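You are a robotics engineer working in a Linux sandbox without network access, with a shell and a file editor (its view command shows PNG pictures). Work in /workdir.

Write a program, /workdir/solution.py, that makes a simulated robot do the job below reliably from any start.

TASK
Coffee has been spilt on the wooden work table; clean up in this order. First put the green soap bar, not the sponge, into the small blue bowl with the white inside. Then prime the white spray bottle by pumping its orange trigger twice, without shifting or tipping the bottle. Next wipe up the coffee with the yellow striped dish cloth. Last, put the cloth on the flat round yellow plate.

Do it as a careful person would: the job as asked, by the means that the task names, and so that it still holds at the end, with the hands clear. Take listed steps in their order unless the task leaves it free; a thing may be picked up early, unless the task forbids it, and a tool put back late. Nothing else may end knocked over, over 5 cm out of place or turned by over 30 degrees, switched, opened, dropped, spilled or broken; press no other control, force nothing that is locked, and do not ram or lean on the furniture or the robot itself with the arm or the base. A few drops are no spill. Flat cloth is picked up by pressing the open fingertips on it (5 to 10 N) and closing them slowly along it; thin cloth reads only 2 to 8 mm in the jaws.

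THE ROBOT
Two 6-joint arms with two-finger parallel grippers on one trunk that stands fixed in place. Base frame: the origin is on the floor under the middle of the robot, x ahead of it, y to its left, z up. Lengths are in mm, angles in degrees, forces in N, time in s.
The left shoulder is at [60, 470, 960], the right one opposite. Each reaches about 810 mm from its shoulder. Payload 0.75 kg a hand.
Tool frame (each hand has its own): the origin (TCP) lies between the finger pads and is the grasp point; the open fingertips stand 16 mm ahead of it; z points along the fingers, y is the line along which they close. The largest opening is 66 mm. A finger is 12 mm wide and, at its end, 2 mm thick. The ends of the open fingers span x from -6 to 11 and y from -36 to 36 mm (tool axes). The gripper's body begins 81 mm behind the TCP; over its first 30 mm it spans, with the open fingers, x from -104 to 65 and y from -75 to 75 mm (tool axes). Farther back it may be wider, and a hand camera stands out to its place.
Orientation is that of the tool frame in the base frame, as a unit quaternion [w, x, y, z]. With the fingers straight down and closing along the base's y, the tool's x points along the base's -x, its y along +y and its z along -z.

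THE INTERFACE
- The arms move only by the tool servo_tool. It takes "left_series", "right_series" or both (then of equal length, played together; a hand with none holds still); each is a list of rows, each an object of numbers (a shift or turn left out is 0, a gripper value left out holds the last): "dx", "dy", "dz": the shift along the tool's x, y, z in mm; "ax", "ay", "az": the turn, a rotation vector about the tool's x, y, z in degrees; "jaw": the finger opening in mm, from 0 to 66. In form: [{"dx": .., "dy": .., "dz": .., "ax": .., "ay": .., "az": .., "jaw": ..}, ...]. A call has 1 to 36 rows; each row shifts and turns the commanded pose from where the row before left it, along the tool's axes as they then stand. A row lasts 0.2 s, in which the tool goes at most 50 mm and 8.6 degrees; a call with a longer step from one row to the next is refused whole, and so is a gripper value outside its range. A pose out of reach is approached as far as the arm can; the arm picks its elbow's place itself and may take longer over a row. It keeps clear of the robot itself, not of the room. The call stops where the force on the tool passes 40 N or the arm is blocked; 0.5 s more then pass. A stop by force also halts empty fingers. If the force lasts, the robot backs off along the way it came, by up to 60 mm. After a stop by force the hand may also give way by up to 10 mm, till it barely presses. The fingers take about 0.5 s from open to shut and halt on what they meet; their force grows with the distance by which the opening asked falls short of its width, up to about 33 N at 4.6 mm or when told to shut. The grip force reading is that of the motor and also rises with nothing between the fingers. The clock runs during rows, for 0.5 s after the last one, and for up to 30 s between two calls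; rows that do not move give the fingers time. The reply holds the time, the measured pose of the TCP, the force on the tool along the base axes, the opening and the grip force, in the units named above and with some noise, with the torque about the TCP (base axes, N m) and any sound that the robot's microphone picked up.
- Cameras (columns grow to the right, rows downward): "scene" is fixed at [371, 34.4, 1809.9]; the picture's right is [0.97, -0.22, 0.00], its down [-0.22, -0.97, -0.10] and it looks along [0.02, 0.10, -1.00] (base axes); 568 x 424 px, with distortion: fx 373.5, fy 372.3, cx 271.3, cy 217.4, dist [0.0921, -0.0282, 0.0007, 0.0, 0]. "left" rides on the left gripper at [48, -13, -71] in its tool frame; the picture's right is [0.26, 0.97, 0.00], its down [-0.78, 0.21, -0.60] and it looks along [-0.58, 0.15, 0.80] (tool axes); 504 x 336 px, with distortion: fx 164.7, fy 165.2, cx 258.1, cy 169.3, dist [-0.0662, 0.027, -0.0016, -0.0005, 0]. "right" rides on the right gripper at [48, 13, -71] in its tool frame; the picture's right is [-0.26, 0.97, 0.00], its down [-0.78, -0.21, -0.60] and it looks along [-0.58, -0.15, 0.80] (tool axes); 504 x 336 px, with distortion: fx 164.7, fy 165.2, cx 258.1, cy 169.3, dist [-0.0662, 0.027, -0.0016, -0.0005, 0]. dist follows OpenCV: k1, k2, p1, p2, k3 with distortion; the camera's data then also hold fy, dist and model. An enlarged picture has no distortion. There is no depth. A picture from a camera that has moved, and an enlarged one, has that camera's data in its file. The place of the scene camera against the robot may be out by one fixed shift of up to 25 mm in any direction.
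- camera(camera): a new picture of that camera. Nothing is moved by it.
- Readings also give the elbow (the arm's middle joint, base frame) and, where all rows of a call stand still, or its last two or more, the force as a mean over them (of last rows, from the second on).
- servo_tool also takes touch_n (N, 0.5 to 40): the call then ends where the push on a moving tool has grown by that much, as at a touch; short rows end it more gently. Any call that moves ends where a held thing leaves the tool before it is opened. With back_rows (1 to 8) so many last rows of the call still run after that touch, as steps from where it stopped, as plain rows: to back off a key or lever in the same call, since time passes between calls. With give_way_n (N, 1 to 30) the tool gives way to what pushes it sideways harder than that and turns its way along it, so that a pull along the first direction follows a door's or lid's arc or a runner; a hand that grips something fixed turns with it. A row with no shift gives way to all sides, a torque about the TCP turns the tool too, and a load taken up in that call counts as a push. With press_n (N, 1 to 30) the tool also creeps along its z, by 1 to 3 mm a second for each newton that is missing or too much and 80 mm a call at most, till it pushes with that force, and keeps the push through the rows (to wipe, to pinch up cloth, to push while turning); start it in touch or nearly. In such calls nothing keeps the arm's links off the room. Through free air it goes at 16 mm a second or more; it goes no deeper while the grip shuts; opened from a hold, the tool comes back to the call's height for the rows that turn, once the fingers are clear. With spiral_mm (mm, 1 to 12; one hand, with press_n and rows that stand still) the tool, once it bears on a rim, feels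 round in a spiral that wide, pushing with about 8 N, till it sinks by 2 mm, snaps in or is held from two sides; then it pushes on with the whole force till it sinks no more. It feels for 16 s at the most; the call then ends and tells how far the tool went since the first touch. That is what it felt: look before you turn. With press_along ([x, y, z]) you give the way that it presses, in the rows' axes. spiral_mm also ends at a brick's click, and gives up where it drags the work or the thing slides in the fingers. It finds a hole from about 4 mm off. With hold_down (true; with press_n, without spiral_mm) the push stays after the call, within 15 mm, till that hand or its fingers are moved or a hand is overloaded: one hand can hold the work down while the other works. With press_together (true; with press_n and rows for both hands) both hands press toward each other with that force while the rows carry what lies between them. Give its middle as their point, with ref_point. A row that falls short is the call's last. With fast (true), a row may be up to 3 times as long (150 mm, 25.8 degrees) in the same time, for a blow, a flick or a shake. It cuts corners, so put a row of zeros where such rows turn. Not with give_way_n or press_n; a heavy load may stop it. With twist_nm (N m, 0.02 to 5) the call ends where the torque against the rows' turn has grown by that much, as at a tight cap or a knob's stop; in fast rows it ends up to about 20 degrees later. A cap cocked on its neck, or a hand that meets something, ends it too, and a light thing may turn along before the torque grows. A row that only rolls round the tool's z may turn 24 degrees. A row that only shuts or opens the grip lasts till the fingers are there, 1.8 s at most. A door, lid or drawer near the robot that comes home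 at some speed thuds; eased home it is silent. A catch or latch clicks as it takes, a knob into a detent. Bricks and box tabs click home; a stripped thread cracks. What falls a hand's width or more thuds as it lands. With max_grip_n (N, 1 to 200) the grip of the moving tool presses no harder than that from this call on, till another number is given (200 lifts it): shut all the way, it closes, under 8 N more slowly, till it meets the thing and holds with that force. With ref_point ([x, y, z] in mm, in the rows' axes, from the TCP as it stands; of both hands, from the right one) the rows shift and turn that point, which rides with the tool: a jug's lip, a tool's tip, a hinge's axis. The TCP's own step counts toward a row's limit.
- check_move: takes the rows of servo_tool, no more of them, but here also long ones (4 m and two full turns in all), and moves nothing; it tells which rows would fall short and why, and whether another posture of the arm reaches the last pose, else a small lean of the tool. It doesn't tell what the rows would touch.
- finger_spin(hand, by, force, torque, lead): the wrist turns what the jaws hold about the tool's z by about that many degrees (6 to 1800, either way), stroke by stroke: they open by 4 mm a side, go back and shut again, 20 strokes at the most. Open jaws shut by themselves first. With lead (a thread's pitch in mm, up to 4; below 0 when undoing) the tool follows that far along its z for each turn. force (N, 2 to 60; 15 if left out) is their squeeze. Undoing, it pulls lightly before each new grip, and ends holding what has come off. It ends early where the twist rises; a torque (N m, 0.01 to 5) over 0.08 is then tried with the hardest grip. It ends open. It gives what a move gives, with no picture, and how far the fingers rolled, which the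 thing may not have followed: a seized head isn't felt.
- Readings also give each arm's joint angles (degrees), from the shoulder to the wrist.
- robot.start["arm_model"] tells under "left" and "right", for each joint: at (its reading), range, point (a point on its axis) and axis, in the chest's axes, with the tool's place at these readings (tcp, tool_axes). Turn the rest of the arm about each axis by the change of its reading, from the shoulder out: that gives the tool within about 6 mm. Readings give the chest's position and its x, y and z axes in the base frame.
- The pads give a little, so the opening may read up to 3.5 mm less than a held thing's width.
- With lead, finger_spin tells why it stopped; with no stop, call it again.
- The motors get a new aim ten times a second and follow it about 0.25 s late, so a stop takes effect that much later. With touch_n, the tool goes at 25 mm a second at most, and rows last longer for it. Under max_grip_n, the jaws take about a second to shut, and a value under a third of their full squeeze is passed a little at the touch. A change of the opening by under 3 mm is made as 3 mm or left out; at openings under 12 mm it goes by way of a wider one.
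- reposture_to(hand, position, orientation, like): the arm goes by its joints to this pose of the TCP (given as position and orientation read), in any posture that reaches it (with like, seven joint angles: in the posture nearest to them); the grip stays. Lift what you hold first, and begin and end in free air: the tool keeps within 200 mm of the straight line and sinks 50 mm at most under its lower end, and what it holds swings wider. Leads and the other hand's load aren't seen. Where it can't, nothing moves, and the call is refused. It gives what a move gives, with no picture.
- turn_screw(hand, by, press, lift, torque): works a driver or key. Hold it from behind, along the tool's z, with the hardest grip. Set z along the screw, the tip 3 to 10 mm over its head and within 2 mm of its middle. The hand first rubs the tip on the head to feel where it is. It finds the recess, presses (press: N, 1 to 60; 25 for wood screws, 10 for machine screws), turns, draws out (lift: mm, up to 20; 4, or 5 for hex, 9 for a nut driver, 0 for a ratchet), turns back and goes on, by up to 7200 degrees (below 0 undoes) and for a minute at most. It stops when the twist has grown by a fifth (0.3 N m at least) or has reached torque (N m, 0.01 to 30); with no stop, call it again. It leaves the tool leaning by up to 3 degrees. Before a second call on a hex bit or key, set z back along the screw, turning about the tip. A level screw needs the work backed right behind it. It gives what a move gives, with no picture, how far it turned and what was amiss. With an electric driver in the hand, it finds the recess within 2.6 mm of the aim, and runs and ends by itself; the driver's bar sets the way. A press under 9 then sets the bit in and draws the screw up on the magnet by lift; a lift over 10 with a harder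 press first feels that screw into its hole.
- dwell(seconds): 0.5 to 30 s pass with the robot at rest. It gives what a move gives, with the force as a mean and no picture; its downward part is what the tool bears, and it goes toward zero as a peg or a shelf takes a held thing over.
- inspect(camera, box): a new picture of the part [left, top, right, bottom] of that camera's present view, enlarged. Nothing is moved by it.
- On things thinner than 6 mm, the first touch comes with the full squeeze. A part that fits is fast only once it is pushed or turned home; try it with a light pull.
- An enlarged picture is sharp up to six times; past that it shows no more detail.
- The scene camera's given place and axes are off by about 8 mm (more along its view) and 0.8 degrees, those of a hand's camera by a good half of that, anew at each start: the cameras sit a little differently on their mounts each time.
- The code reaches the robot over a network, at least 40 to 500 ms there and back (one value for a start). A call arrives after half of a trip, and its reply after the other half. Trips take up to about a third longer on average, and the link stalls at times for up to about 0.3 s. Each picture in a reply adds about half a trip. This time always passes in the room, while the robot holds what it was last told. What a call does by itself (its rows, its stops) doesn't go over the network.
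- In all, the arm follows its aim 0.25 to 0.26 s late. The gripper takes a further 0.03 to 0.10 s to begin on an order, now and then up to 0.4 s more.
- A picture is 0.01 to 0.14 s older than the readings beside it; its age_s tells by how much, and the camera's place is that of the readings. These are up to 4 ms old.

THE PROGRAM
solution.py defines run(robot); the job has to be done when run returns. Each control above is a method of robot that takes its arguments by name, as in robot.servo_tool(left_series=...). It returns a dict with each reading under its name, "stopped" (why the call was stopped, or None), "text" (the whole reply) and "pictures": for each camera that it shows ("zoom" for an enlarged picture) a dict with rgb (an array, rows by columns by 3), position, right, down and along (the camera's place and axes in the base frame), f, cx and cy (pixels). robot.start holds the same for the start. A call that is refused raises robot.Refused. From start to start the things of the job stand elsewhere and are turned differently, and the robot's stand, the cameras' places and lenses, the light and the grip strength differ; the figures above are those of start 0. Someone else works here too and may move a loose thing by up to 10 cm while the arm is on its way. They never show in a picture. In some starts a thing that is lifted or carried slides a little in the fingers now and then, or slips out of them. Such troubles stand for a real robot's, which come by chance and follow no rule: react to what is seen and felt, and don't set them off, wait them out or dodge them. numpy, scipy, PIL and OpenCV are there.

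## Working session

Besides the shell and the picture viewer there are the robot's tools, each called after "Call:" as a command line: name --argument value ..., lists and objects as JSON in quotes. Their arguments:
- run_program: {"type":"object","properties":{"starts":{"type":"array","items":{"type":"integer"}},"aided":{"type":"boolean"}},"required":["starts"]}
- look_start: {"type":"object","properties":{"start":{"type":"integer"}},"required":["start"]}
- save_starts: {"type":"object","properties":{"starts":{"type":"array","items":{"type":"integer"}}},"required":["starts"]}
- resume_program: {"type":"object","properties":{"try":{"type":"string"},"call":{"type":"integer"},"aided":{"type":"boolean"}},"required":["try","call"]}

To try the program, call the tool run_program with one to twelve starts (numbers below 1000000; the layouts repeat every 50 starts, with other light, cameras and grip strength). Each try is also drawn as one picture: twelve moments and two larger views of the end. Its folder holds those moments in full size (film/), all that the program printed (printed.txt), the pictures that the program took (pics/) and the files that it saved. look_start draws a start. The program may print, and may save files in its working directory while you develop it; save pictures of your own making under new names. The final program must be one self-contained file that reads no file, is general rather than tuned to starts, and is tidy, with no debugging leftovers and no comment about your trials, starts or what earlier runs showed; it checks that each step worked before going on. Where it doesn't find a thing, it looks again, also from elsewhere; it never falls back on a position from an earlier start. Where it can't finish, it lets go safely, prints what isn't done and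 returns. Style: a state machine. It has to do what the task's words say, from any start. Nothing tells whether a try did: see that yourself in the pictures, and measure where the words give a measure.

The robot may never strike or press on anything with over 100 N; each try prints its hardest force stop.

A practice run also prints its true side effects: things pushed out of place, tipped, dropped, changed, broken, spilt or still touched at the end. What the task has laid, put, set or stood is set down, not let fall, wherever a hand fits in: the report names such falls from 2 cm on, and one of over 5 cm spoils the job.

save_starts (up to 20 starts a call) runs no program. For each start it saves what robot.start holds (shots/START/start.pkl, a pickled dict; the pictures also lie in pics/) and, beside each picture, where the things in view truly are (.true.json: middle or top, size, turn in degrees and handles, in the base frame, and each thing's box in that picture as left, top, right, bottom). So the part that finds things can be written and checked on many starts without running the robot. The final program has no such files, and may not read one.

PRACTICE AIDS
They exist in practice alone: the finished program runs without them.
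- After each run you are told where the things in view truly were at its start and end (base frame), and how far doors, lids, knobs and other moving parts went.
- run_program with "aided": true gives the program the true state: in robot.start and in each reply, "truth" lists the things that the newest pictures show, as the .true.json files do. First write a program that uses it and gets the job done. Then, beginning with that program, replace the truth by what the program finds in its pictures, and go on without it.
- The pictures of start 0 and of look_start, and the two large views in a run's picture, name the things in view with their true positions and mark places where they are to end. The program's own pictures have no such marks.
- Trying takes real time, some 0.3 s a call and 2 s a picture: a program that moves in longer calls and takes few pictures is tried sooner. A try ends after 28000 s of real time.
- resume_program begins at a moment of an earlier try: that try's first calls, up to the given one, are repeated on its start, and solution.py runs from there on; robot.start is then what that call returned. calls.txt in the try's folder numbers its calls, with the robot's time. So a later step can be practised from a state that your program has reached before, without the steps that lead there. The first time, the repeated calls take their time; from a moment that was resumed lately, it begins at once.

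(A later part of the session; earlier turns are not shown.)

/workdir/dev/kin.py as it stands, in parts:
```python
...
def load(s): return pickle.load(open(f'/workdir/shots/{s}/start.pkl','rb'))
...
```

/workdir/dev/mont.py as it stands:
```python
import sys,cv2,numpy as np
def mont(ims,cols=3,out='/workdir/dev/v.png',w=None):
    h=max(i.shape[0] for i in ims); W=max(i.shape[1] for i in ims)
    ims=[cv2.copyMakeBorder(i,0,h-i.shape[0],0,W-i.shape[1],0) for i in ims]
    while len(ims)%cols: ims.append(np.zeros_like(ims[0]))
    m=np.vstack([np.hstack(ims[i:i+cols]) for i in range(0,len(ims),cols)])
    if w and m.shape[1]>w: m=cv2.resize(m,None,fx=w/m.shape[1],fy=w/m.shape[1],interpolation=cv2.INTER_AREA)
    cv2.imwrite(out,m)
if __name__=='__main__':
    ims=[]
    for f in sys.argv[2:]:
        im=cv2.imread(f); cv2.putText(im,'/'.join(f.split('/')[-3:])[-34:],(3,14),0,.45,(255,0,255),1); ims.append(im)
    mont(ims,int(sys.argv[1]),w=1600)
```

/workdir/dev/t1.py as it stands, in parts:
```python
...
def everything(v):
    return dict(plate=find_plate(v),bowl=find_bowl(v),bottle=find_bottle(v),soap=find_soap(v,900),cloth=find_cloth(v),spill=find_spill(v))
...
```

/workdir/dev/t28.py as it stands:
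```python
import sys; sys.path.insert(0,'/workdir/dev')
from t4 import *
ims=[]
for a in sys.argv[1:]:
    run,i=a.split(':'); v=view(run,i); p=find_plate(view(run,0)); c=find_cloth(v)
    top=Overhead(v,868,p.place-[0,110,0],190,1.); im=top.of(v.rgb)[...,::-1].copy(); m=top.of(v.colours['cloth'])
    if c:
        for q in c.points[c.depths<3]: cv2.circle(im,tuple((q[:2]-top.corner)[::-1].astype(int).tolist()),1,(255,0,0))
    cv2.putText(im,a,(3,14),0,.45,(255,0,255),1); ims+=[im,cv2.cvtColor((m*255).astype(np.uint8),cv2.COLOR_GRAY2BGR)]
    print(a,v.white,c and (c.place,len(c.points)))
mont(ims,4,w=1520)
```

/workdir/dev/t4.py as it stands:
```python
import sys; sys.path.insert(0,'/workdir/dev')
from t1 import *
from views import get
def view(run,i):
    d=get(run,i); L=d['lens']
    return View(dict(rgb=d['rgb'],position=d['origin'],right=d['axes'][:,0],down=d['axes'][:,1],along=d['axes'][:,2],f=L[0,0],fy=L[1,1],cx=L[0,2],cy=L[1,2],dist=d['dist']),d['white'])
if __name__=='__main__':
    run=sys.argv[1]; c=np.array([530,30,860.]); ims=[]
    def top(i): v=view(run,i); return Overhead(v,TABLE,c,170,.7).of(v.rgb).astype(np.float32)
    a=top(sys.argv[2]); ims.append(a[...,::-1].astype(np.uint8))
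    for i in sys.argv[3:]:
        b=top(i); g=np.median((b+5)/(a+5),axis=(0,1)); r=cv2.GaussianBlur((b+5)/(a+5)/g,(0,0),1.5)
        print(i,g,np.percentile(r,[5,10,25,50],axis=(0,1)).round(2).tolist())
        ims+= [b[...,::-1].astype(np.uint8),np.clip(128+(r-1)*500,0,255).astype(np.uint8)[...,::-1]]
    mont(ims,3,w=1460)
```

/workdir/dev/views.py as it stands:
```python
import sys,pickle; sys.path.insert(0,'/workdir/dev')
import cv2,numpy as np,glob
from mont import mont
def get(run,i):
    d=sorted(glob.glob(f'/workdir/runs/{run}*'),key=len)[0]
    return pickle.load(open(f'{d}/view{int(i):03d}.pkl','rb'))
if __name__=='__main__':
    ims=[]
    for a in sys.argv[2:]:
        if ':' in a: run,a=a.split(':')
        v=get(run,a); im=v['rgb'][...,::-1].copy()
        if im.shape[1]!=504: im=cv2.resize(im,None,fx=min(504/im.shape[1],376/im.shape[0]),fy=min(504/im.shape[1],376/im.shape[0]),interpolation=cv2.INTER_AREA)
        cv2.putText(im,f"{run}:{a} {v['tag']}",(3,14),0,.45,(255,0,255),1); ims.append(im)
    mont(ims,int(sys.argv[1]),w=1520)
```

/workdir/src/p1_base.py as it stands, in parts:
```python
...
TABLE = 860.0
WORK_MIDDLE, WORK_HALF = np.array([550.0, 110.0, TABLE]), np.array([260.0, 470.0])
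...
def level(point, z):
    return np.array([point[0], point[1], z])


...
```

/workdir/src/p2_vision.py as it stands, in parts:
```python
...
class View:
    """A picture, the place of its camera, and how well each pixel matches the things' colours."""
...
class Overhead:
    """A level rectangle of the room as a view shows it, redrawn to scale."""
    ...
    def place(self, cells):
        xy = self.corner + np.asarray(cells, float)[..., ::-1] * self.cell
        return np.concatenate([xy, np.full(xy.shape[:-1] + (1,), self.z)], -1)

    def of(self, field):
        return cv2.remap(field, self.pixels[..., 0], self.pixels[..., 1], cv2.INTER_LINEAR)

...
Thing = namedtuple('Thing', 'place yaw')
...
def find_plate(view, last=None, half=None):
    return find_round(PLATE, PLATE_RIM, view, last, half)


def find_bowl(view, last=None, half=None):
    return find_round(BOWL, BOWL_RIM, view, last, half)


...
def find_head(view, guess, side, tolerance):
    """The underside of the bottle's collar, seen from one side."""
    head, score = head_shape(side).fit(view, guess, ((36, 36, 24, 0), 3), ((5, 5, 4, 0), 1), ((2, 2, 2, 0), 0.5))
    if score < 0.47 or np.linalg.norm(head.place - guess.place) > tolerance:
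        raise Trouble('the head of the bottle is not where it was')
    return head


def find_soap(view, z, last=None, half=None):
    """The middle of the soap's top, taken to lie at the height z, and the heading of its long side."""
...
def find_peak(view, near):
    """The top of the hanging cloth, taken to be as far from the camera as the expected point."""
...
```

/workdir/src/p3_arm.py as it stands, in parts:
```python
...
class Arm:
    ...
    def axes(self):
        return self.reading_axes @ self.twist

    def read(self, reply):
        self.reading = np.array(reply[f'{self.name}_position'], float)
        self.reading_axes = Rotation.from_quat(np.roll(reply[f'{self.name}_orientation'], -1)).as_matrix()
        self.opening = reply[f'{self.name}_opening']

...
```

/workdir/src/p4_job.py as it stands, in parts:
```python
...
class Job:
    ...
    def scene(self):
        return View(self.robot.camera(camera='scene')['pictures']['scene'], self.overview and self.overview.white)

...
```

```bash
cd /workdir; ls shots | wc -l; cat > dev/t30.py <<'E'
import sys; sys.path.insert(0,'/workdir/dev')
from t1 import *
import os,pickle
S=sorted(int(s) for s in os.listdir('/workdir/shots'))
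def one(s):
    v=View(load(s)['pictures']['scene']); SC.clear()
    T={t['name']:t for t in json.load(open(glob.glob(f'/workdir/shots/{s}/pics/*scene.true.json')[0]))['things']}
    c=np.array(T['side plate']['centre']); F=everything(v)
    ref=dict(plate=c,bowl=np.array(T.get('small blue bowl',{'centre':c})['centre']),bottle=c+[70,-200,0],soap=c,cloth=c+[-10,-487,0],spill=c+[10,-330,0])
    off=(F['plate'].place-c)[:2] if F['plate'] else 0
    return s,v.white,list(SC),{k:None if t is None else ((t.place-ref[k])[:2]-off).round().astype(int).tolist()+[round(t.yaw) if isinstance(t,Thing) else len(t.points)] for k,t in F.items()}
if __name__=='__main__':
    from multiprocessing import Pool
    cv2.setNumThreads(1)
    R=Pool(2).map(one,S); pickle.dump(R,open('/workdir/dev/all.pkl','wb'))
    for s,w,sc,F in R:
        bad=[k for k,t in F.items() if t is None]
        if bad or w.max()>=254 or F['cloth'][2]<4500: print(s,w,sc[1],sc[3] if len(sc)>3 else'',sc[-1],F)
E
time python3 dev/t30.py
```

```text
180
1 [254. 254. 250.] 0.81 0.68 0.34 {'plate': [0, 0, 0], 'bowl': [0, -2, 0], 'bottle': [-1, -2, 272], 'soap': [0, 1, 90], 'cloth': [-1, -3, 5751], 'spill': [1, -12, 1195]}
2 [255. 254. 244.] 0.89 0.47 0.33 {'plate': [0, 0, 0], 'bowl': [-1, -2, 0], 'bottle': [0, -4, 270], 'soap': [2, -1, 91], 'cloth': [41, -9, 3468], 'spill': [0, -14, 1246]}
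11 [219. 225. 223.] 0.97 0.58 0.34 {'plate': [0, 0, 0], 'bowl': [4, -1, 0], 'bottle': [2, 1, 269], 'soap': [1, 0, 90], 'cloth': [35, -10, 3829], 'spill': [4, -5, 1172]}
13 [234. 228. 217.] 0.88 0.54 0.41 {'plate': [0, 0, 0], 'bowl': [0, 0, 0], 'bottle': [-7, -1, 276], 'soap': [0, 17, 88], 'cloth': [18, 10, 4148], 'spill': [-4, -4, 1147]}
15 [254. 250. 244.] 0.83 0.55 0.44 {'plate': [0, 0, 0], 'bowl': [0, -3, 0], 'bottle': [0, -5, 271], 'soap': [2, 0, 89], 'cloth': [11, -13, 4752], 'spill': [-3, -8, 1150]}
17 [202. 238. 254.] 0.89 0.57 0.44 {'plate': [0, 0, 0], 'bowl': [-1, 1, 0], 'bottle': [-6, 0, 271], 'soap': [0, 0, 90], 'cloth': [-2, 4, 5538], 'spill': [-3, -3, 1147]}
18 [255. 255. 253.] 0.81 0.6 0.35 {'plate': [0, 0, 0], 'bowl': [2, -2, 0], 'bottle': [7, -2, 273], 'soap': [0, 3, 93], 'cloth': [45, -21, 3228], 'spill': [3, -10, 1137]}
21 [242. 239. 236.] 0.78 0.52 0.42 {'plate': [0, 0, 0], 'bowl': [0, -5, 0], 'bottle': [2, -6, 269], 'soap': [2, -3, 90], 'cloth': [47, -11, 3384], 'spill': [-1, -13, 1215]}
22 [255. 247. 234.] 0.85 0.6 0.38 {'plate': [0, 0, 0], 'bowl': [1, -3, 0], 'bottle': [6, -2, 272], 'soap': [2, 0, 92], 'cloth': [15, -5, 5000], 'spill': [5, -12, 1087]}
28 [255. 255. 251.] 0.49 0.48 0.27 {'plate': [0, 0, 0], 'bowl': [-5, -7, 0], 'bottle': [-2, -10, 271], 'soap': [0, -6, 95], 'cloth': [37, -24, 2459], 'spill': [-7, -13, 1123]}
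29 [220. 215. 206.] 0.91 0.58 0.37 {'plate': [0, 0, 0], 'bowl': [2, 1, 0], 'bottle': [0, 5, 270], 'soap': [0, 0, 91], 'cloth': [29, -8, 3743], 'spill': [2, -6, 1174]}
30 [248. 240. 230.] 0.92 0.44 0.35 {'plate': [0, 0, 0], 'bowl': [0, -2, 0], 'bottle': [2, -2, 271], 'soap': [0, -1, 90], 'cloth': [22, -11, 4462], 'spill': [-2, -9, 1200]}
31 [240. 232. 223.] 0.88 0.58 0.35 {'plate': [0, 0, 0], 'bowl': [-2, 1, 0], 'bottle': [-5, -4, 271], 'soap': [0, -1, 89], 'cloth': [15, -2, 3928], 'spill': [-8, -2, 1103]}
51 [255. 255. 253.] 0.73 0.38 0.38 {'plate': [0, 0, 0], 'bowl': [2, -4, 0], 'bottle': [2, -4, 273], 'soap': [-1, 3, 90], 'cloth': None, 'spill': [5, -11, 1171]}
53 [236. 235. 225.] 0.73 0.6 0.36 {'plate': [0, 0, 0], 'bowl': [-1, -6, 0], 'bottle': [-10, -6, 275], 'soap': [-1, -2, 90], 'cloth': [26, -22, 3718], 'spill': [-3, -12, 1202]}
72 [254. 249. 236.] 0.95 0.65 0.34 {'plate': [0, 0, 0], 'bowl': [2, -3, 0], 'bottle': [5, -2, 273], 'soap': [0, 1, 91], 'cloth': [49, -30, 1921], 'spill': [4, -13, 1183]}
103 [252. 249. 241.] 0.86 0.57 0.37 {'plate': [0, 0, 0], 'bowl': [-60, -188, 0], 'bottle': [0, 2, 271], 'soap': [0, 0, 90], 'cloth': [42, 4, 3047], 'spill': [-3, -5, 1148]}
104 [255. 232. 209.] 0.63 0.69 0.39 {'plate': [0, 0, 0], 'bowl': [-1, -4, 0], 'bottle': [-2, -6, 271], 'soap': [2, 0, 90], 'cloth': [0, -9, 5058], 'spill': [-1, -13, 1167]}
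110 [254. 250. 238.] 0.7 0.54 0.33 {'plate': [0, 0, 0], 'bowl': [4, -3, 0], 'bottle': [8, 0, 272], 'soap': [0, 0, 91], 'cloth': [14, -11, 5228], 'spill': [2, -8, 1193]}
112 [232. 230. 225.] 0.88 0.42 0.4 {'plate': [0, 0, 0], 'bowl': [0, -5, 0], 'bottle': [-2, -10, 271], 'soap': [0, 0, 89], 'cloth': [36, -6, 3724], 'spill': [-2, -9, 1184]}
114 [250. 254. 245.] 0.7 0.61 0.35 {'plate': [0, 0, 0], 'bowl': [-4, -4, 0], 'bottle': [1, -1, 272], 'soap': [-1, 1, 91], 'cloth': [-3, -14, 6208], 'spill': [0, -16, 1199]}
119 [254. 252. 245.] 0.58 0.49 0.49 {'plate': [0, 0, 0], 'bowl': [-1, -8, 0], 'bottle': [7, 0, 270], 'soap': [3, 2, 90], 'cloth': [-12, -15, 4862], 'spill': [3, -19, 1199]}
123 [208. 203. 193.] 0.7 0.49 0.37 {'plate': [0, 0, 0], 'bowl': [-2, -7, 0], 'bottle': [0, -8, 271], 'soap': [-1, -3, 89], 'cloth': [22, -19, 3989], 'spill': [-4, -13, 1175]}
124 [255. 255. 255.] 0.81 0.45 0.32 {'plate': [0, 0, 0], 'bowl': [-6, -10, 0], 'bottle': [-5, -18, 270], 'soap': [0, -5, 89], 'cloth': [11, -23, 4800], 'spill': [-7, -19, 1178]}
128 [210. 215. 213.] 0.72 0.55 0.2 {'plate': [0, 0, 0], 'bowl': [-1, -11, 0], 'bottle': [6, -8, 270], 'soap': [3, 15, 124], 'cloth': [62, -31, 2072], 'spill': [1, -16, 1222]}
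129 [248. 235. 222.] 0.77 0.63 0.31 {'plate': [0, 0, 0], 'bowl': [-3, -3, 0], 'bottle': [4, 0, 273], 'soap': [-4, 1, 91], 'cloth': [51, -24, 2690], 'spill': [1, -15, 1230]}
130 [255. 255. 253.] 0.68 0.56 0.3 {'plate': [0, 0, 0], 'bowl': [0, -2, 0], 'bottle': [0, 0, 273], 'soap': [0, 0, 91], 'cloth': [-1, -8, 5757], 'spill': [-2, -8, 1098]}
131 [255. 255. 255.] 0.87 0.44 0.32 {'plate': [0, 0, 0], 'bowl': [-52, -179, 0], 'bottle': [-5, -3, 270], 'soap': [0, 0, 92], 'cloth': [4, -5, 5421], 'spill': [-4, -7, 1063]}
132 [249. 255. 254.] 0.77 0.58 0.33 {'plate': [0, 0, 0], 'bowl': [-3, -5, 0], 'bottle': [2, -7, 272], 'soap': [-2, 2, 90], 'cloth': [-3, -11, 6119], 'spill': [-3, -12, 1195]}
139 [254. 247. 241.] 0.92 0.59 0.34 {'plate': [0, 0, 0], 'bowl': [-3, -4, 0], 'bottle': [-2, -9, 272], 'soap': [0, -2, 90], 'cloth': [28, -8, 3877], 'spill': [-4, -16, 1195]}
154 [251. 254. 253.] 0.86 0.59 0.44 {'plate': [0, 0, 0], 'bowl': [0, 0, 0], 'bottle': [-2, 2, 272], 'soap': [0, 1, 90], 'cloth': [0, -2, 5830], 'spill': [-1, -6, 1182]}
160 [254. 250. 250.] 0.93 0.65 0.31 {'plate': [0, 0, 0], 'bowl': [-5, -3, 0], 'bottle': [-4, -4, 271], 'soap': [-4, 16, 191], 'cloth': [28, -8, 3806], 'spill': [-9, -10, 1201]}
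167 [235. 237. 231.] 0.96 0.55 0.29 {'plate': [0, 0, 0], 'bowl': [-1, -3, 0], 'bottle': [1, -4, 271], 'soap': [1, 13, 89], 'cloth': [18, 0, 4477], 'spill': [-3, -10, 1155]}
168 [229.  226.  220.5] 0.93 0.45 0.5 {'plate': [0, 0, 0], 'bowl': [-1, 0, 0], 'bottle': [0, 0, 271], 'soap': [1, 0, 89], 'cloth': [36, -6, 3628], 'spill': [-5, -7, 1132]}
169 [237. 236. 234.] 0.67 0.48 0.36 {'plate': [0, 0, 0], 'bowl': [0, -2, 0], 'bottle': [0, -1, 272], 'soap': [1, 0, 90], 'cloth': [18, 4, 4405], 'spill': [-2, -7, 1173]}
170 [254. 241. 234.] 0.86 0.52 0.54 {'plate': [0, 0, 0], 'bowl': [1, -1, 0], 'bottle': [-4, 10, 273], 'soap': [1, 0, 91], 'cloth': [3, -1, 5669], 'spill': [2, -8, 1117]}
177 [220. 219. 210.] 0.91 0.64 0.28 {'plate': [0, 0, 0], 'bowl': [-1, -2, 0], 'bottle': [1, -2, 270], 'soap': [0, 9, 91], 'cloth': [38, -5, 3538], 'spill': [-4, -8, 1185]}
178 [242. 254. 255.] 0.82 0.57 0.44 {'plate': [0, 0, 0], 'bowl': [-1, 0, 0], 'bottle': [0, -1, 271], 'soap': [0, 0, 87], 'cloth': [-5, -5, 5833], 'spill': [-3, -7, 1104]}
184 [255. 250. 244.] 0.68 0.46 0.47 {'plate': [0, 0, 0], 'bowl': [1, -7, 0], 'bottle': [6, -5, 271], 'soap': [2, -2, 89], 'cloth': [2, -15, 5982], 'spill': [1, -13, 1136]}
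189 [255. 247. 232.] 0.76 0.49 0.36 {'plate': [0, 0, 0], 'bowl': [-34, -177, 0], 'bottle': [5, -7, 272], 'soap': [2, -2, 90], 'cloth': [8, -10, 5198], 'spill': [5, -19, 1257]}
202 [238. 243. 235.] 0.91 0.66 0.35 {'plate': [0, 0, 0], 'bowl': [-2, 0, 0], 'bottle': [-2, -2, 272], 'soap': [-1, 1, 89], 'cloth': [22, -13, 3620], 'spill': [-3, -10, 1186]}
205 [255. 251. 242.] 0.67 0.56 0.53 {'plate': [0, 0, 0], 'bowl': [2, 0, 0], 'bottle': [-4, 0, 273], 'soap': [0, 0, 91], 'cloth': [41, 6, 3365], 'spill': [-1, -3, 1094]}
211 [254. 252. 250.] 0.87 0.55 0.2 {'plate': [0, 0, 0], 'bowl': [-1, -4, 0], 'bottle': [-1, -4, 271], 'soap': [6, 19, 6], 'cloth': [2, -10, 5917], 'spill': [0, -10, 1175]}
214 [241. 239. 231.] 0.71 0.43 0.36 {'plate': [0, 0, 0], 'bowl': [2, -3, 0], 'bottle': [4, -1, 272], 'soap': [0, -2, 91], 'cloth': [21, -15, 4212], 'spill': [5, -11, 1168]}
225 [249. 254. 254.] 0.92 0.5 0.31 {'plate': [0, 0, 0], 'bowl': [-7, -4, 0], 'bottle': [-4, -8, 270], 'soap': [-3, 17, 184], 'cloth': [2, -17, 5075], 'spill': [-9, -12, 1175]}
226 [251. 254. 248.] 0.85 0.54 0.41 {'plate': [0, 0, 0], 'bowl': [-3, 0, 0], 'bottle': [-2, 2, 269], 'soap': [1, 0, 89], 'cloth': [-8, -7, 5882], 'spill': [-3, -11, 1200]}
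227 [255. 255. 249.] 0.87 0.52 0.4 {'plate': [0, 0, 0], 'bowl': [1, -3, 0], 'bottle': [-6, -6, 276], 'soap': [0, -2, 89], 'cloth': [4, -2, 5526], 'spill': [-2, -8, 1146]}
233 [252. 254. 253.] 0.95 0.5 0.41 {'plate': [0, 0, 0], 'bowl': [-1, -1, 0], 'bottle': [-2, -2, 270], 'soap': [0, -1, 90], 'cloth': [-4, -3, 5814], 'spill': [-4, -7, 1162]}
238 [230. 226. 219.] 0.85 0.45 0.41 {'plate': [0, 0, 0], 'bowl': [-1, -6, 0], 'bottle': [0, -6, 270], 'soap': [0, -4, 90], 'cloth': [27, -8, 4326], 'spill': [-2, -12, 1200]}
real	1m52.066s
user	3m34.454s
sys	0m3.633s
```

```bash
cd /workdir && cat > dev/t31.py <<'E'
import sys; sys.path.insert(0,'/workdir/dev')
from t1 import *
import os,pickle
R=pickle.load(open('/workdir/dev/all.pkl','rb'))
out=[]
for s,w,sc,F in R:
    v=View(load(s)['pictures']['scene'])
    T={t['name']:t for t in json.load(open(glob.glob(f'/workdir/shots/{s}/pics/*scene.true.json')[0]))['things']}
    c=np.array(T['side plate']['centre']); p=find_plate(v,Thing(level(c,879),0),40); c=p.place
    def px(z,mid,half): q=Overhead(v,z,mid,half,2.).of(v.rgb).reshape(-1,3).astype(float); return q
    allp=px(TABLE,WORK_MIDDLE,WORK_HALF); allp=allp[allp.max(1)>90]
    wood=np.median(allp,0)
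    cl=px(862,c+[50,-497,0],(35,35)); cl=cl[cl[:,1]>0.7*w[1]]
    if len(cl)<300: pale=yel=np.full(3,np.nan)
    else: o=np.argsort(cl[:,2]/cl[:,1]); yel=cl[o[:len(o)//4]].mean(0); pale=cl[o[-len(o)//6:]].mean(0)
    so=px(900,c+[10,0,0],(12,30)); soap=np.median(so,0)
    cof=np.median(px(860,c+[10,-340,0],(15,15)),0)
    out.append(np.r_[s,w,wood,pale,yel,soap,cof])
np.save('/workdir/dev/cols.npy',out)
E
python3 dev/t31.py; cat > dev/t32.py <<'E'
import numpy as np
np.set_printoptions(precision=2,suppress=True,linewidth=170)
A=np.load('/workdir/dev/cols.npy'); s=A[:,0]; C=A[:,1:].reshape(-1,6,3); N='white wood pale yel soap cof'.split()
def f(c,w): l=np.log((c+8)/(w+8)); return np.c_[l[:,0]-l[:,1],l[:,1]-l[:,2],np.exp(l[:,1])]
sat=C[:,0].max(1)>=253
for ref in (0,1):
    print('ref',N[ref])
    for k in range(6):
        if k==ref: continue
        F=f(C[:,k],C[:,ref]); print(' ',N[k],*[np.nanpercentile(F[~sat,j],[0,5,50,95,100]) for j in range(3)],'| sat',*[np.nanpercentile(F[sat,j],[0,100]) for j in range(3)], '51:',F[s==51][0])
E
python3 dev/t32.py
```

```text
ref white
  wood [0.23 0.24 0.3  0.34 0.37] [0.38 0.42 0.47 0.52 0.55] [0.53 0.56 0.59 0.63 0.66] | sat [0.24 0.39] [0.37 0.53] [0.53 0.65] 51: [0.35 0.49 0.62]
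  pale [0.02 0.03 0.04 0.05 0.05] [0.16 0.17 0.22 0.26 0.3 ] [0.81 0.82 0.87 0.91 0.96] | sat [0.02 0.12] [0.14 0.29] [0.81 0.94] 51: [0.12 0.24 0.88]
  yel [0.06 0.06 0.07 0.09 0.1 ] [0.73 0.78 0.89 1.   1.03] [0.75 0.78 0.82 0.86 0.9 ] | sat [0.05 0.15] [0.74 0.97] [0.77 0.9 ] 51: [0.15 0.85 0.84]
  soap [0.02 0.02 0.03 0.04 0.16] [-0.01  0.2   0.26  0.31  0.35] [0.16 0.87 0.9  0.92 0.96] | sat [0.01 0.11] [0.03 0.3 ] [0.18 0.96] 51: [0.05 0.27 0.95]
  cof [0.17 0.84 1.02 1.11 1.17] [0.06 0.98 1.15 1.35 1.51] [0.11 0.12 0.14 0.18 0.19] | sat [0.82 1.15] [0.97 1.53] [0.12 0.19] 51: [1.15 1.27 0.14]
ref wood
  white [-0.37 -0.34 -0.3  -0.24 -0.23] [-0.55 -0.52 -0.47 -0.42 -0.38] [1.51 1.58 1.71 1.8  1.87] | sat [-0.39 -0.24] [-0.53 -0.37] [1.53 1.88] 51: [-0.35 -0.49  1.62]
  pale [-0.32 -0.3  -0.26 -0.21 -0.19] [-0.32 -0.3  -0.26 -0.2  -0.19] [1.33 1.4  1.49 1.57 1.62] | sat [-0.32 -0.21] [-0.34 -0.19] [1.38 1.63] 51: [-0.24 -0.26  1.42]
  yel [-0.27 -0.26 -0.22 -0.18 -0.17] [0.26 0.31 0.42 0.5  0.53] [1.26 1.32 1.4  1.47 1.53] | sat [-0.28 -0.18] [0.28 0.55] [1.3  1.54] 51: [-0.2   0.36  1.36]
  soap [-0.33 -0.3  -0.27 -0.22 -0.18] [-0.44 -0.26 -0.21 -0.17 -0.14] [0.28 1.42 1.53 1.61 1.69] | sat [-0.34 -0.2 ] [-0.38 -0.14] [0.32 1.67] 51: [-0.3  -0.22  1.54]
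  cof [-0.15  0.56  0.72  0.79  0.82] [-0.43  0.47  0.67  0.91  1.06] [0.2  0.21 0.23 0.29 0.31] | sat [0.53 0.8 ] [0.45 1.09] [0.21 0.31] 51: [0.8  0.78 0.22]
```

```bash
cd /workdir && cat > dev/t33.py <<'E'
import sys; sys.path.insert(0,'/workdir/dev')
from t1 import *
import os,pickle
np.set_printoptions(precision=2,suppress=True,linewidth=170)
A=np.load('/workdir/dev/cols.npy')
def old(p): return np.median(p[p[:, 2] >= np.percentile(p[:, 2], 98)], axis=0)
def new(p,lim=250,pc=98):
    w=old(p); q=p[p.max(1)<lim]; t=old(q) if pc==98 else np.median(q[q[:,2]>=np.percentile(q[:,2],pc)],axis=0)
    return t*(w/t).max()
def f(c,w): l=np.log((c+8)/(w+8)); return np.array([l[0]-l[1],l[1]-l[2],l[1]])
rng=np.random.default_rng(0); E={}
for a in A:
    s=int(a[0]); v=View(load(s)['pictures']['scene'])
    p=Overhead(v,TABLE,WORK_MIDDLE,WORK_HALF,4.).of(v.rgb).reshape(-1,3); p=p[p.max(1)>60].astype(float)
    w=old(p)
    if w.max()>=253:
        print(s,w,new(p),new(p,250,99),f(a[7:10],w)[:2],f(a[7:10],new(p))[:2],f(a[7:10],new(p,250,99))[:2]) if s in(51,18,28,124,130,131,17,104,178,233) else 0; continue
    for k in range(4):
        c=rng.uniform(-.13,.13); g=np.exp(np.array([c,rng.uniform(-.02,.02),-c])); g=g*rng.uniform(255,295)/w[1]
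        q=np.minimum(p*g,255)
        for n,e in dict(old=old(q),new=new(q),new99=new(q,250,99),n245=new(q,245,98.5)).items(): E.setdefault(n,[]).append(f(e,w*g))
for n,e in E.items(): print(n,*[np.percentile(np.array(e)[:,j],[0,2,50,98,100]) for j in range(3)])
E
python3 dev/t33.py
```

```text
17 [202. 238. 254.] [203.2  238.45 254.  ] [202.97 238.   254.48] [0.03 0.21] [0.03 0.21] [0.03 0.21]
18 [255. 255. 253.] [275.69 267.75 253.  ] [272.97 266.32 253.  ] [0.04 0.17] [0.01 0.12] [0.02 0.13]
28 [255. 255. 251.] [313.75 287.6  251.  ] [294.65 274.04 251.  ] [0.08 0.26] [-0.01  0.14] [0.01 0.19]
51 [255. 255. 253.] [311.48 273.34 253.  ] [310.9  271.88 253.  ] [0.12 0.24] [-0.01  0.17] [-0.01  0.17]
104 [255. 232. 209.] [282.97 240.7  209.  ] [279.81 238.69 209.  ] [0.09 0.23] [0.02 0.2 ] [0.02 0.21]
124 [255. 255. 255.] [261.43 259.29 255.  ] [260.29 260.29 255.  ] [0.02 0.16] [0.01 0.15] [0.02 0.14]
130 [255. 255. 253.] [280.73 265.71 253.  ] [276.72 265.42 253.  ] [0.06 0.2 ] [0.   0.16] [0.02 0.17]
131 [255. 255. 255.] [282.69 268.85 255.  ] [278.8  267.47 255.  ] [0.04 0.22] [-0.01  0.17] [0.   0.17]
178 [242. 254. 255.] [242.6 254.  261.6] [242.21 254.   262.57] [0.02 0.15] [0.02 0.18] [0.02 0.18]
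233 [252. 254. 253.] [256.15 257.2  253.  ] [254.04 255.07 253.  ] [0.03 0.2 ] [0.03 0.19] [0.03 0.2 ]
old [-0.2  -0.15 -0.02  0.09  0.11] [-0.15 -0.12 -0.02  0.1   0.13] [-0.15 -0.14 -0.07 -0.    0.  ]
new [-0.02  0.01  0.04  0.08  0.09] [-0.08  0.    0.05  0.11  0.13] [-0.14 -0.1   0.    0.09  0.12]
new99 [-0.13 -0.02  0.03  0.06  0.07] [-0.14 -0.    0.04  0.08  0.09] [-0.13 -0.11 -0.01  0.08  0.09]
n245 [-0.09  0.    0.04  0.08  0.1 ] [-0.1  -0.02  0.05  0.1   0.11] [-0.14 -0.11 -0.    0.08  0.11]
```

```bash
cd /workdir && python3 - <<'E'
import numpy as np
np.set_printoptions(precision=2,suppress=True,linewidth=170)
A=np.load('/workdir/dev/cols.npy'); s=A[:,0]; C=A[:,1:].reshape(-1,6,3)
w=C[:,0]; l=np.log(w); P=[0,2,10,25,50,75,90,98,100]
print('R/G',np.percentile(l[:,0]-l[:,1],P)); print('G/B',np.percentile(l[:,1]-l[:,2],P)); print('G',np.percentile(w[:,1],P))
sat=w.max(1)>=253; d=np.log((C[:,1]+8)/(w+8)); r=d[:,0]-d[:,1]; y=d[:,1]-d[:,2]
k=np.polyfit(y[~sat],r[~sat],1); res=r-np.polyval(k,y); print(k,np.percentile(res[~sat],P)); print(sorted(zip(res[sat].round(2).tolist(),s[sat].tolist()))[::3])
print(np.corrcoef(np.c_[r,y,d[:,1],l[:,1],l[:,0]-l[:,2]][~sat].T))
E
grep -h "white=" runs/0[23]*/log.txt | grep -c . ; for d in runs/02[3-9]* runs/03*; do echo -n "$(grep -m1 -o 'white=.*' $d/log.txt | tr -d 'white=.') "; done
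```

```text
R/G [-0.16 -0.03 -0.01  0.    0.01  0.03  0.04  0.07  0.09]
G/B [-0.07 -0.01  0.    0.02  0.03  0.04  0.06  0.08  0.1 ]
G [184.   198.74 212.9  224.   233.   243.   252.   255.   255.  ]
[0.42 0.1 ] [-0.06 -0.05 -0.03 -0.01  0.    0.01  0.03  0.04  0.05]
[(-0.04, 114.0), (-0.02, 1.0), (-0.02, 124.0), (-0.01, 173.0), (0.0, 15.0), (0.0, 170.0), (0.0, 226.0), (0.01, 130.0), (0.03, 139.0), (0.05, 51.0), (0.06, 160.0)]
[[ 1.    0.54 -0.93 -0.08  0.28]
 [ 0.54  1.   -0.39 -0.18  0.41]
 [-0.93 -0.39  1.    0.   -0.2 ]
 [-0.08 -0.18  0.    1.   -0.09]
 [ 0.28  0.41 -0.2  -0.09  1.  ]]
1260
[227 227 223] [237 237 232] [241 247 242] [255 255 253] [230 226 220] [227 225 219]    [237 233 232] [239 230 217] [221 220 212] [232 241 242] [231 233 235]  [238 237 235] [245 239 233] [227 222 216] [255 255 252] [251 241 230] [235 234 229] [239 230 217] [233 242 243] [241 243 237] [238 237 236] [237 235 230] [245 240 229] [242 222 209] [233 235 234] [218 212 206] [235 234 228] [255 255 254] [223 219 218] [255 255 251] [208 205 200] [242 235 222] [250 250 249] [236 233 229] [200 197 194] [251 241 226] [249 253 252] [240 236 231] [243 240 233] [255 255 251] [243 236 222] [236 233 229] [201 198 195] [253 244 226] [249 253 252] [241 236 231] [243 240 234] [232 232 225] [237 233 230] [237 234 229] [241 237 232] [225 222 217] [220 211 207] [248 245 242] [253 252 245] [252 247 225] [255 255 255] [240 242 238] [243 246 239] grep: runs/024_start18/log.txt: No such file or directory
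grep: runs/025_start18/log.txt: No such file or directory
grep: runs/026_start25/log.txt: No such file or directory
```

```bash
cd /workdir && grep -n "hand_over" -A1 runs/031_start65/log.txt | grep -v truth | cut -c1-150 | head -20; grep -n "put_soap" -A4 runs/031_start65/log.txt | grep -v truth | cut -c1-130 | head -14
cat > dev/t34.py <<'E'
import sys,re; sys.path.insert(0,'/workdir/dev')
from t4 import *
import pickle
CASES=[(235,0),(275,0),(265,.13),(255,-.17),(190,.13),(280,.06),(275,-.08)]
def tinted(v,w,G,c):
    g=G*np.exp([c,0,-.7*c])/w
    rgb=np.minimum(v.rgb*g,255).astype(np.uint8)
    return View(dict(rgb=rgb,position=v.origin,right=v.axes[:,0],down=v.axes[:,1],along=v.axes[:,2],f=v.lens[0,0],fy=v.lens[1,1],cx=v.lens[0,2],cy=v.lens[1,2],dist=v.distortion))
def vec(l): return np.array(re.search(r'\[([^\]]*)\]',l).group(1).split(),float)
def jobs(run):
    L=[l for l in open(f'/workdir/runs/{run}/log.txt').read().split('\n') if 'truth' not in l and 'bottle [' not in l]
    J=[]
    sv=[int(re.search(r'scene v(\d+)',l).group(1)) for l in L if ' scene v' in l]
    done=any('put_cloth/lay_down' in l for l in L)
    for k,f in dict(plate=find_plate,bowl=find_bowl,bottle=find_bottle,cloth=find_cloth,spill=find_spill,soap=lambda v:find_soap(v,900)).items(): J.append(('S '+k,sv[1],f))
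    if done:
        v0=view(run,sv[1]); p,b=find_plate(v0),find_bowl(v0)
        J+=[('E cloth',sv[-1],find_cloth),('E soap',sv[-1],lambda v:find_soap(v,900,b,70)),('E plate',sv[-1],lambda v:find_plate(v,p)),('E bowl',sv[-1],lambda v:find_bowl(v,b))]
    seen={}
    for a,l in zip(L,L[1:]):
        m=re.search(r'(?:look|view) v(\d+)',a); n=re.search(r'find_(\w+) \[',l)
        if m and n:
            i,k,p=int(m.group(1)),n.group(1),vec(l); seen[k]=seen.get(k,0)+1
            yaw=float(re.search(r'yaw (\S+)',l).group(1)) if 'yaw' in l else 0; t=Thing(p+[5,-4,0],yaw)
            if k=='soap' and seen[k] in(1,4): J.append(('H soap',i,lambda v,t=t:find_soap(v,t.place[2],t,160)))
            if k=='bowl': J.append(('H bowl',i,lambda v,t=t:find_bowl(v,t,120)))
            if k=='head' and seen[k] in(1,4): J.append(('H head',i,lambda v,t=t:find_head(v,t,1,26)))
            if k=='peak': J.append(('H peak',i,lambda v,p=p:Thing(find_peak(v,p),0)))
    return J
def one(run):
    out=[]; cache={}
    for name,i,f in jobs(run):
        if ONLY and not any(o in name for o in ONLY): continue
        if i not in cache:
            v=view(run,i); w=v.white
            if name[0]=='H': w=np.max([view(run,j).white for j in (2,3)],0) if name=='H peak' else w
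            cache[i]=[v]+([tinted(v,w,*c) for c in CASES] if w.max()<252 else [])
        R=[]
        for v in cache[i]:
            try: R.append(f(v))
            except Trouble: R.append(None)
        if R[0] is None: print('base none',run,name,i); continue
        for c,r in zip(CASES,R[1:]): out.append((name,c,run,i,999 if r is None else np.linalg.norm(r.place-R[0].place)))
    return out
ONLY=sys.argv[1:]
if __name__=='__main__':
    from multiprocessing import Pool
    cv2.setNumThreads(1)
    runs=[d.split('/')[-1] for d in sorted(glob.glob('/workdir/runs/028*')+glob.glob('/workdir/runs/031*'))]
    O=sum(Pool(2).map(one,runs,1),[]); pickle.dump(O,open('/workdir/dev/aug.pkl','wb'))
    print(' '*9,*[f'{str(c):14}' for c in CASES])
    for name in dict.fromkeys(o[0] for o in O):
        s=''
        for c in CASES:
            e=np.array([o[4] for o in O if o[:2]==(name,c)]); g=e[e<999]
            s+=f'{(e==999).sum():2}/{len(e):2} {g.max() if len(g) else -1:5.1f}    '
        print(f'{name:9}',s)
E
time timeout 570 python3 dev/t34.py cloth soap spill peak head "H bowl"
```

```text
167: 166.9 #98 r hand_over/travel/move P=[ 403.2  -33.8 1060.7] e=[-3.3 -2.9  4.1] F=[-13. -12.  -6.] q=[ 46  12  85  26  43 -38] j=3.5 
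168: 169.7 #99 l hand_over/travel/move P=[ 415.6  108.5 1111.2] e=[-1.7  2.8 -0.9] F=[-15.   7.  -8.] q=[ 29  11  80  44  71 -67] j=66.1 
--
171: 172.6 #101 l hand_over/move P=[ 417.6   80.6 1102.3] e=[0.2 2.1 2.8] F=[ 5. -0.  5.] q=[ 30  11  91  72  58 -89] j=66.1 
--
175: 173.9 #103 l hand_over/trim P=[ 413.6   53.  1077.9] e=[-1.4  3.1 -1.6] F=[-14.  10.  -3.] q=[ 33  14  90  73  55 -89] j=66.1 
--
179: 175.3 #105 l hand_over/trim P=[ 416.2   30.9 1072.4] e=[-1.7  3.5 -0.7] F=[-13.  12.  -2.] q=[ 36  17  88  74  52 -90] j=66.1 
--
183: 176.5 #107 l hand_over/trim P=[ 416.8   17.9 1065.6] e=[-1.4  3.1 -0.3] F=[-13.  12.  -3.] q=[ 37  19  86  74  51 -90] j=66.1 
184: 177.5 #108 l hand_over/trim P=[ 417.2   10.8 1061.6] e=[-0.7  3.6 -0.2] F=[-13.  12.  -3.] q=[ 38  20  85  74  50 -90] j=66.1 
185: 179.3 #109 l hand_over/set_jaw P=[ 417.3   10.4 1061.6] e=[-0.6  3.2 -0.2] F=[-12.   9.  -1.] q=[ 38  20  85  74  50 -90] j=2.6 
186: 181.1 #110 r hand_over/set_jaw P=[ 405.2  -33.6 1062.2] e=[-1.3 -2.7  5.6] F=[-3. -3. -0.] q=[ 46  13  85  26  43 -38] j=66.1 
187: 182.7 #111 l hand_over/move_by P=[ 422.4   59.8 1071.8] e=[  4.5  -1.7 -15.3] F=[ 16. -11.   0.] q=[ 32  15  90  73  56 -90] j=2.6 
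188: 185.8 #112 r hand_over/park/travel/move P=[ 169.5 -233.5 1019.8] e=[-0.5  1.5 -0.2] F=[ 6. 11.  3.] q=[ 66 -19 117   1  81   0] j=66.1 
189- 188.2 #113 l put_cloth/travel/move P=[ 412.4  216.2 1065.1] e=[ 3.3 -0.7 -8.3] F=[14. -7.  1.] q=[ 19  -4 105  47  59 -67] j=2.6 
37:  30.5 #20 l put_soap/move P=[469.5 369.7 973.3] e=[ -0.8  -0.2 -13.5] F=[ -1.  -0. -10.] q=[  5  14  89  19  81 -85] j=54.5 
38:  32.5 #21 l put_soap/travel/move P=[405.  275.7 970. ] e=[ 1.7  0.4 -8.6] F=[18. -5.  1.] q=[ 22   3 104  17  65 -52] j=54.5 
39:  34.3 #22 l put_soap/travel/move P=[414.6 184.7 983.7] e=[-2.4  3.7 -0.1] F=[-13.  10.  -5.] q=[ 37   8  94   6  60 -16] j=54.
41-  34.3    look v6  shift=[ 4.2 -0.1 -1.9] twist=[-3.2  0.5  3.4] P=[415.5 182.4 989.7] level=3.4 mount=[ 43.8 -10.9 -67.2] 0.96
42-  34.3    find_bowl [418. 182. 921.] yaw 0 [0.36]
43-  34.3    find_soap [408.9 186.3 993.9] yaw 129 [0.46, 0.46]
44:  37.2 #24 l put_soap/lay_down/trim P=[425.  176.8 965.7] e=[-2.   2.4  0.7] F=[-15.  10.  -4.] q=[ 36  13  92   9  61 -18] j=5
45:  38.2 #25 l put_soap/lay_down/trim P=[427.2 176.  957.8] e=[0.5 0.2 5.7] F=[-2.  1.  3.] q=[ 36  14  93   9  59 -19] j=54.5 
46:  39.2 #26 l put_soap/lay_down/trim P=[427.3 177.7 947.5] e=[ 3.2 -0.2 10.3] F=[ 3. -3.  9.] q=[ 35  14  94   9  57 -20] j=54.5
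47:  40.2 #27 l put_soap/lay_down/touch_down/move_by P=[427.5 177.5 944. ] e=[ 3.4 -0.4  9.8] F=[ 2. -2.  8.] q=[ 35  15  94  10  
48:  41.3 #28 l put_soap/lay_down/touch_down/move_by P=[426.  178.3 938. ] e=[1.9 0.4 6.8] F=[ 2. -1.  5.] q=[ 35  15  95  10  57 
49:  42.3 #29 l put_soap/lay_down/touch_down/move_by P=[425.9 178.5 934.5] e=[1.8 0.6 6.3] F=[ 1. -1.  6.] q=[ 35  15  95  10  56 
50:  43.3 #30 l put_soap/lay_down/touch_down/move_by P=[425.9 178.4 931.8] e=[1.8 0.5 6.6] F=[ 1. -2.  7.] q=[ 35  15  96  10  56 
51:  44.3 #31 l put_soap/lay_down/touch_down/move_by P=[426.1 178.1 931.5] e=[2.  0.2 9.3] F=[ 4. -4. 14.] q=[ 35  15  96  10  56 
base none 031_start61 E cloth 27
          (235, 0)       (275, 0)       (265, 0.13)    (255, -0.17)   (190, 0.13)    (280, 0.06)    (275, -0.08)  
S cloth    0/19   0.3     0/19   0.5     1/19   5.5     0/19   1.5     0/19   0.2     0/19   1.2     0/19  11.7    
S spill    0/19   0.2     0/19   0.4     0/19   1.0     0/19   0.3     0/19   0.3     0/19   0.7     0/19   0.6    
S soap     0/19   0.6     0/19   1.6     2/19  15.3     9/19  15.9     0/19   0.5     0/19  15.3     0/19  14.7    
E cloth    0/19   8.0     0/19   7.3    19/19  -1.0     0/19  39.4     0/19   7.8     9/19  51.2     0/19  38.9    
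E soap     0/19   1.3     0/19   2.7     0/19  13.5     7/19  19.4     0/19   0.7     0/19   7.9     0/19  85.1    
H soap     0/37   2.1     0/37   2.5    16/37  18.1     0/37   3.4     0/37   2.5     0/37  11.5     0/37   2.0    
H bowl     0/22   0.0     0/22   0.0     0/22   3.6     0/22   2.2     0/22   1.0     0/22   2.2     0/22   2.8    
H head     0/30   1.6     0/30   1.6     0/30   3.2     0/30   1.6     0/30   1.6     0/30   3.2     0/30   2.1    
H peak     0/51  36.9     0/51  36.9     0/51  36.9     0/51  36.9     0/51  36.9     0/51  36.9     0/51  36.9    
real	1m2.050s
user	1m55.823s
sys	0m4.246s
```

```bash
cd /workdir && cat > dev/t35.py <<'E'
import sys; sys.path.insert(0,'/workdir/dev')
from t4 import *
np.set_printoptions(precision=2,suppress=True,linewidth=170)
P=[0,5,25,50,75,95,100]; O=[]
for d in sorted(glob.glob('/workdir/runs/02[378]*')+glob.glob('/workdir/runs/031*')):
    run=d.split('/')[-1]
    for i in range(2,24):
        try: v=view(run,i)
        except Exception: break
        tag=get(run,i)['tag']
        if v.rgb.shape[1]!=504 or not any(k in tag for k in('take_soap','put_soap','prime','hand_over')): continue
        p=Overhead(v,TABLE,WORK_MIDDLE,WORK_HALF,4.).of(v.rgb).reshape(-1,3).astype(float); p=p[p.max(1)>60]
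        l=np.log(p+8); wood=np.median(p[(l[:,0]-l[:,2]>.5)&(l[:,0]-l[:,2]<1.3)&(p[:,0]>100)],0)
        q=cv2.blur(v.rgb,(5,5))[200:].reshape(-1,3).astype(float); dark=np.median(q[q.max(1)<75],0)
        O.append((tag,v.white,wood,dark,run,i))
for tag in dict.fromkeys(o[0] for o in O):
    S=[o for o in O if o[0]==tag and o[1].max()<252]
    if len(S)<9: continue
    w,wd,dk=[np.array([o[k] for o in S]) for k in(1,2,3)]
    a=np.log((wd+8)/(w+8)); b=np.log((dk+8)/(w+8))
    print(tag,len(S)); print('  wood R',np.percentile(np.exp(a[:,0]),P),'red',np.percentile(a[:,0]-a[:,1],P),'yel',np.percentile(a[:,1]-a[:,2],P))
    print('  dark R',np.percentile(np.exp(b[:,0]),P),'red',np.percentile(b[:,0]-b[:,1],P),'yel',np.percentile(b[:,1]-b[:,2],P))
E
python3 dev/t35.py; python3 dev/t28.py 031_start61:27
```

```text
take_soap 142
  wood R [0.62 0.68 0.71 0.73 0.76 0.78 0.8 ] red [0.25 0.29 0.31 0.32 0.34 0.36 0.37] yel [0.46 0.49 0.52 0.53 0.55 0.59 0.61]
  dark R [0.1  0.11 0.12 0.13 0.13 0.15 0.16] red [0.1  0.14 0.18 0.2  0.22 0.26 0.32] yel [0.08 0.11 0.14 0.18 0.22 0.25 0.28]
put_soap 36
  wood R [0.71 0.73 0.76 0.78 0.79 0.83 0.84] red [0.18 0.19 0.21 0.23 0.24 0.26 0.29] yel [0.45 0.45 0.47 0.48 0.5  0.52 0.52]
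  dark R [0.08 0.1  0.12 0.12 0.13 0.15 0.16] red [0.08 0.08 0.13 0.15 0.19 0.21 0.22] yel [0.06 0.08 0.11 0.17 0.19 0.23 0.26]
prime 107
  wood R [0.74 0.75 0.77 0.78 0.79 0.81 0.82] red [0.23 0.25 0.27 0.29 0.3  0.32 0.33] yel [0.44 0.46 0.48 0.49 0.51 0.53 0.54]
  dark R [0.11 0.14 0.15 0.15 0.16 0.17 0.18] red [0.09 0.11 0.14 0.16 0.18 0.25 0.29] yel [0.1  0.13 0.17 0.2  0.22 0.29 0.33]
hand_over 125
  wood R [0.68 0.71 0.76 0.8  0.85 0.9  0.95] red [0.08 0.13 0.2  0.24 0.28 0.32 0.34] yel [0.19 0.3  0.42 0.49 0.52 0.57 0.67]
  dark R [0.12 0.13 0.14 0.15 0.17 0.2  0.22] red [0.1  0.19 0.26 0.32 0.38 0.54 0.67] yel [-0.08  0.07  0.16  0.21  0.27  0.33  0.44]
031_start61:27 [255. 255. 255.] None
```

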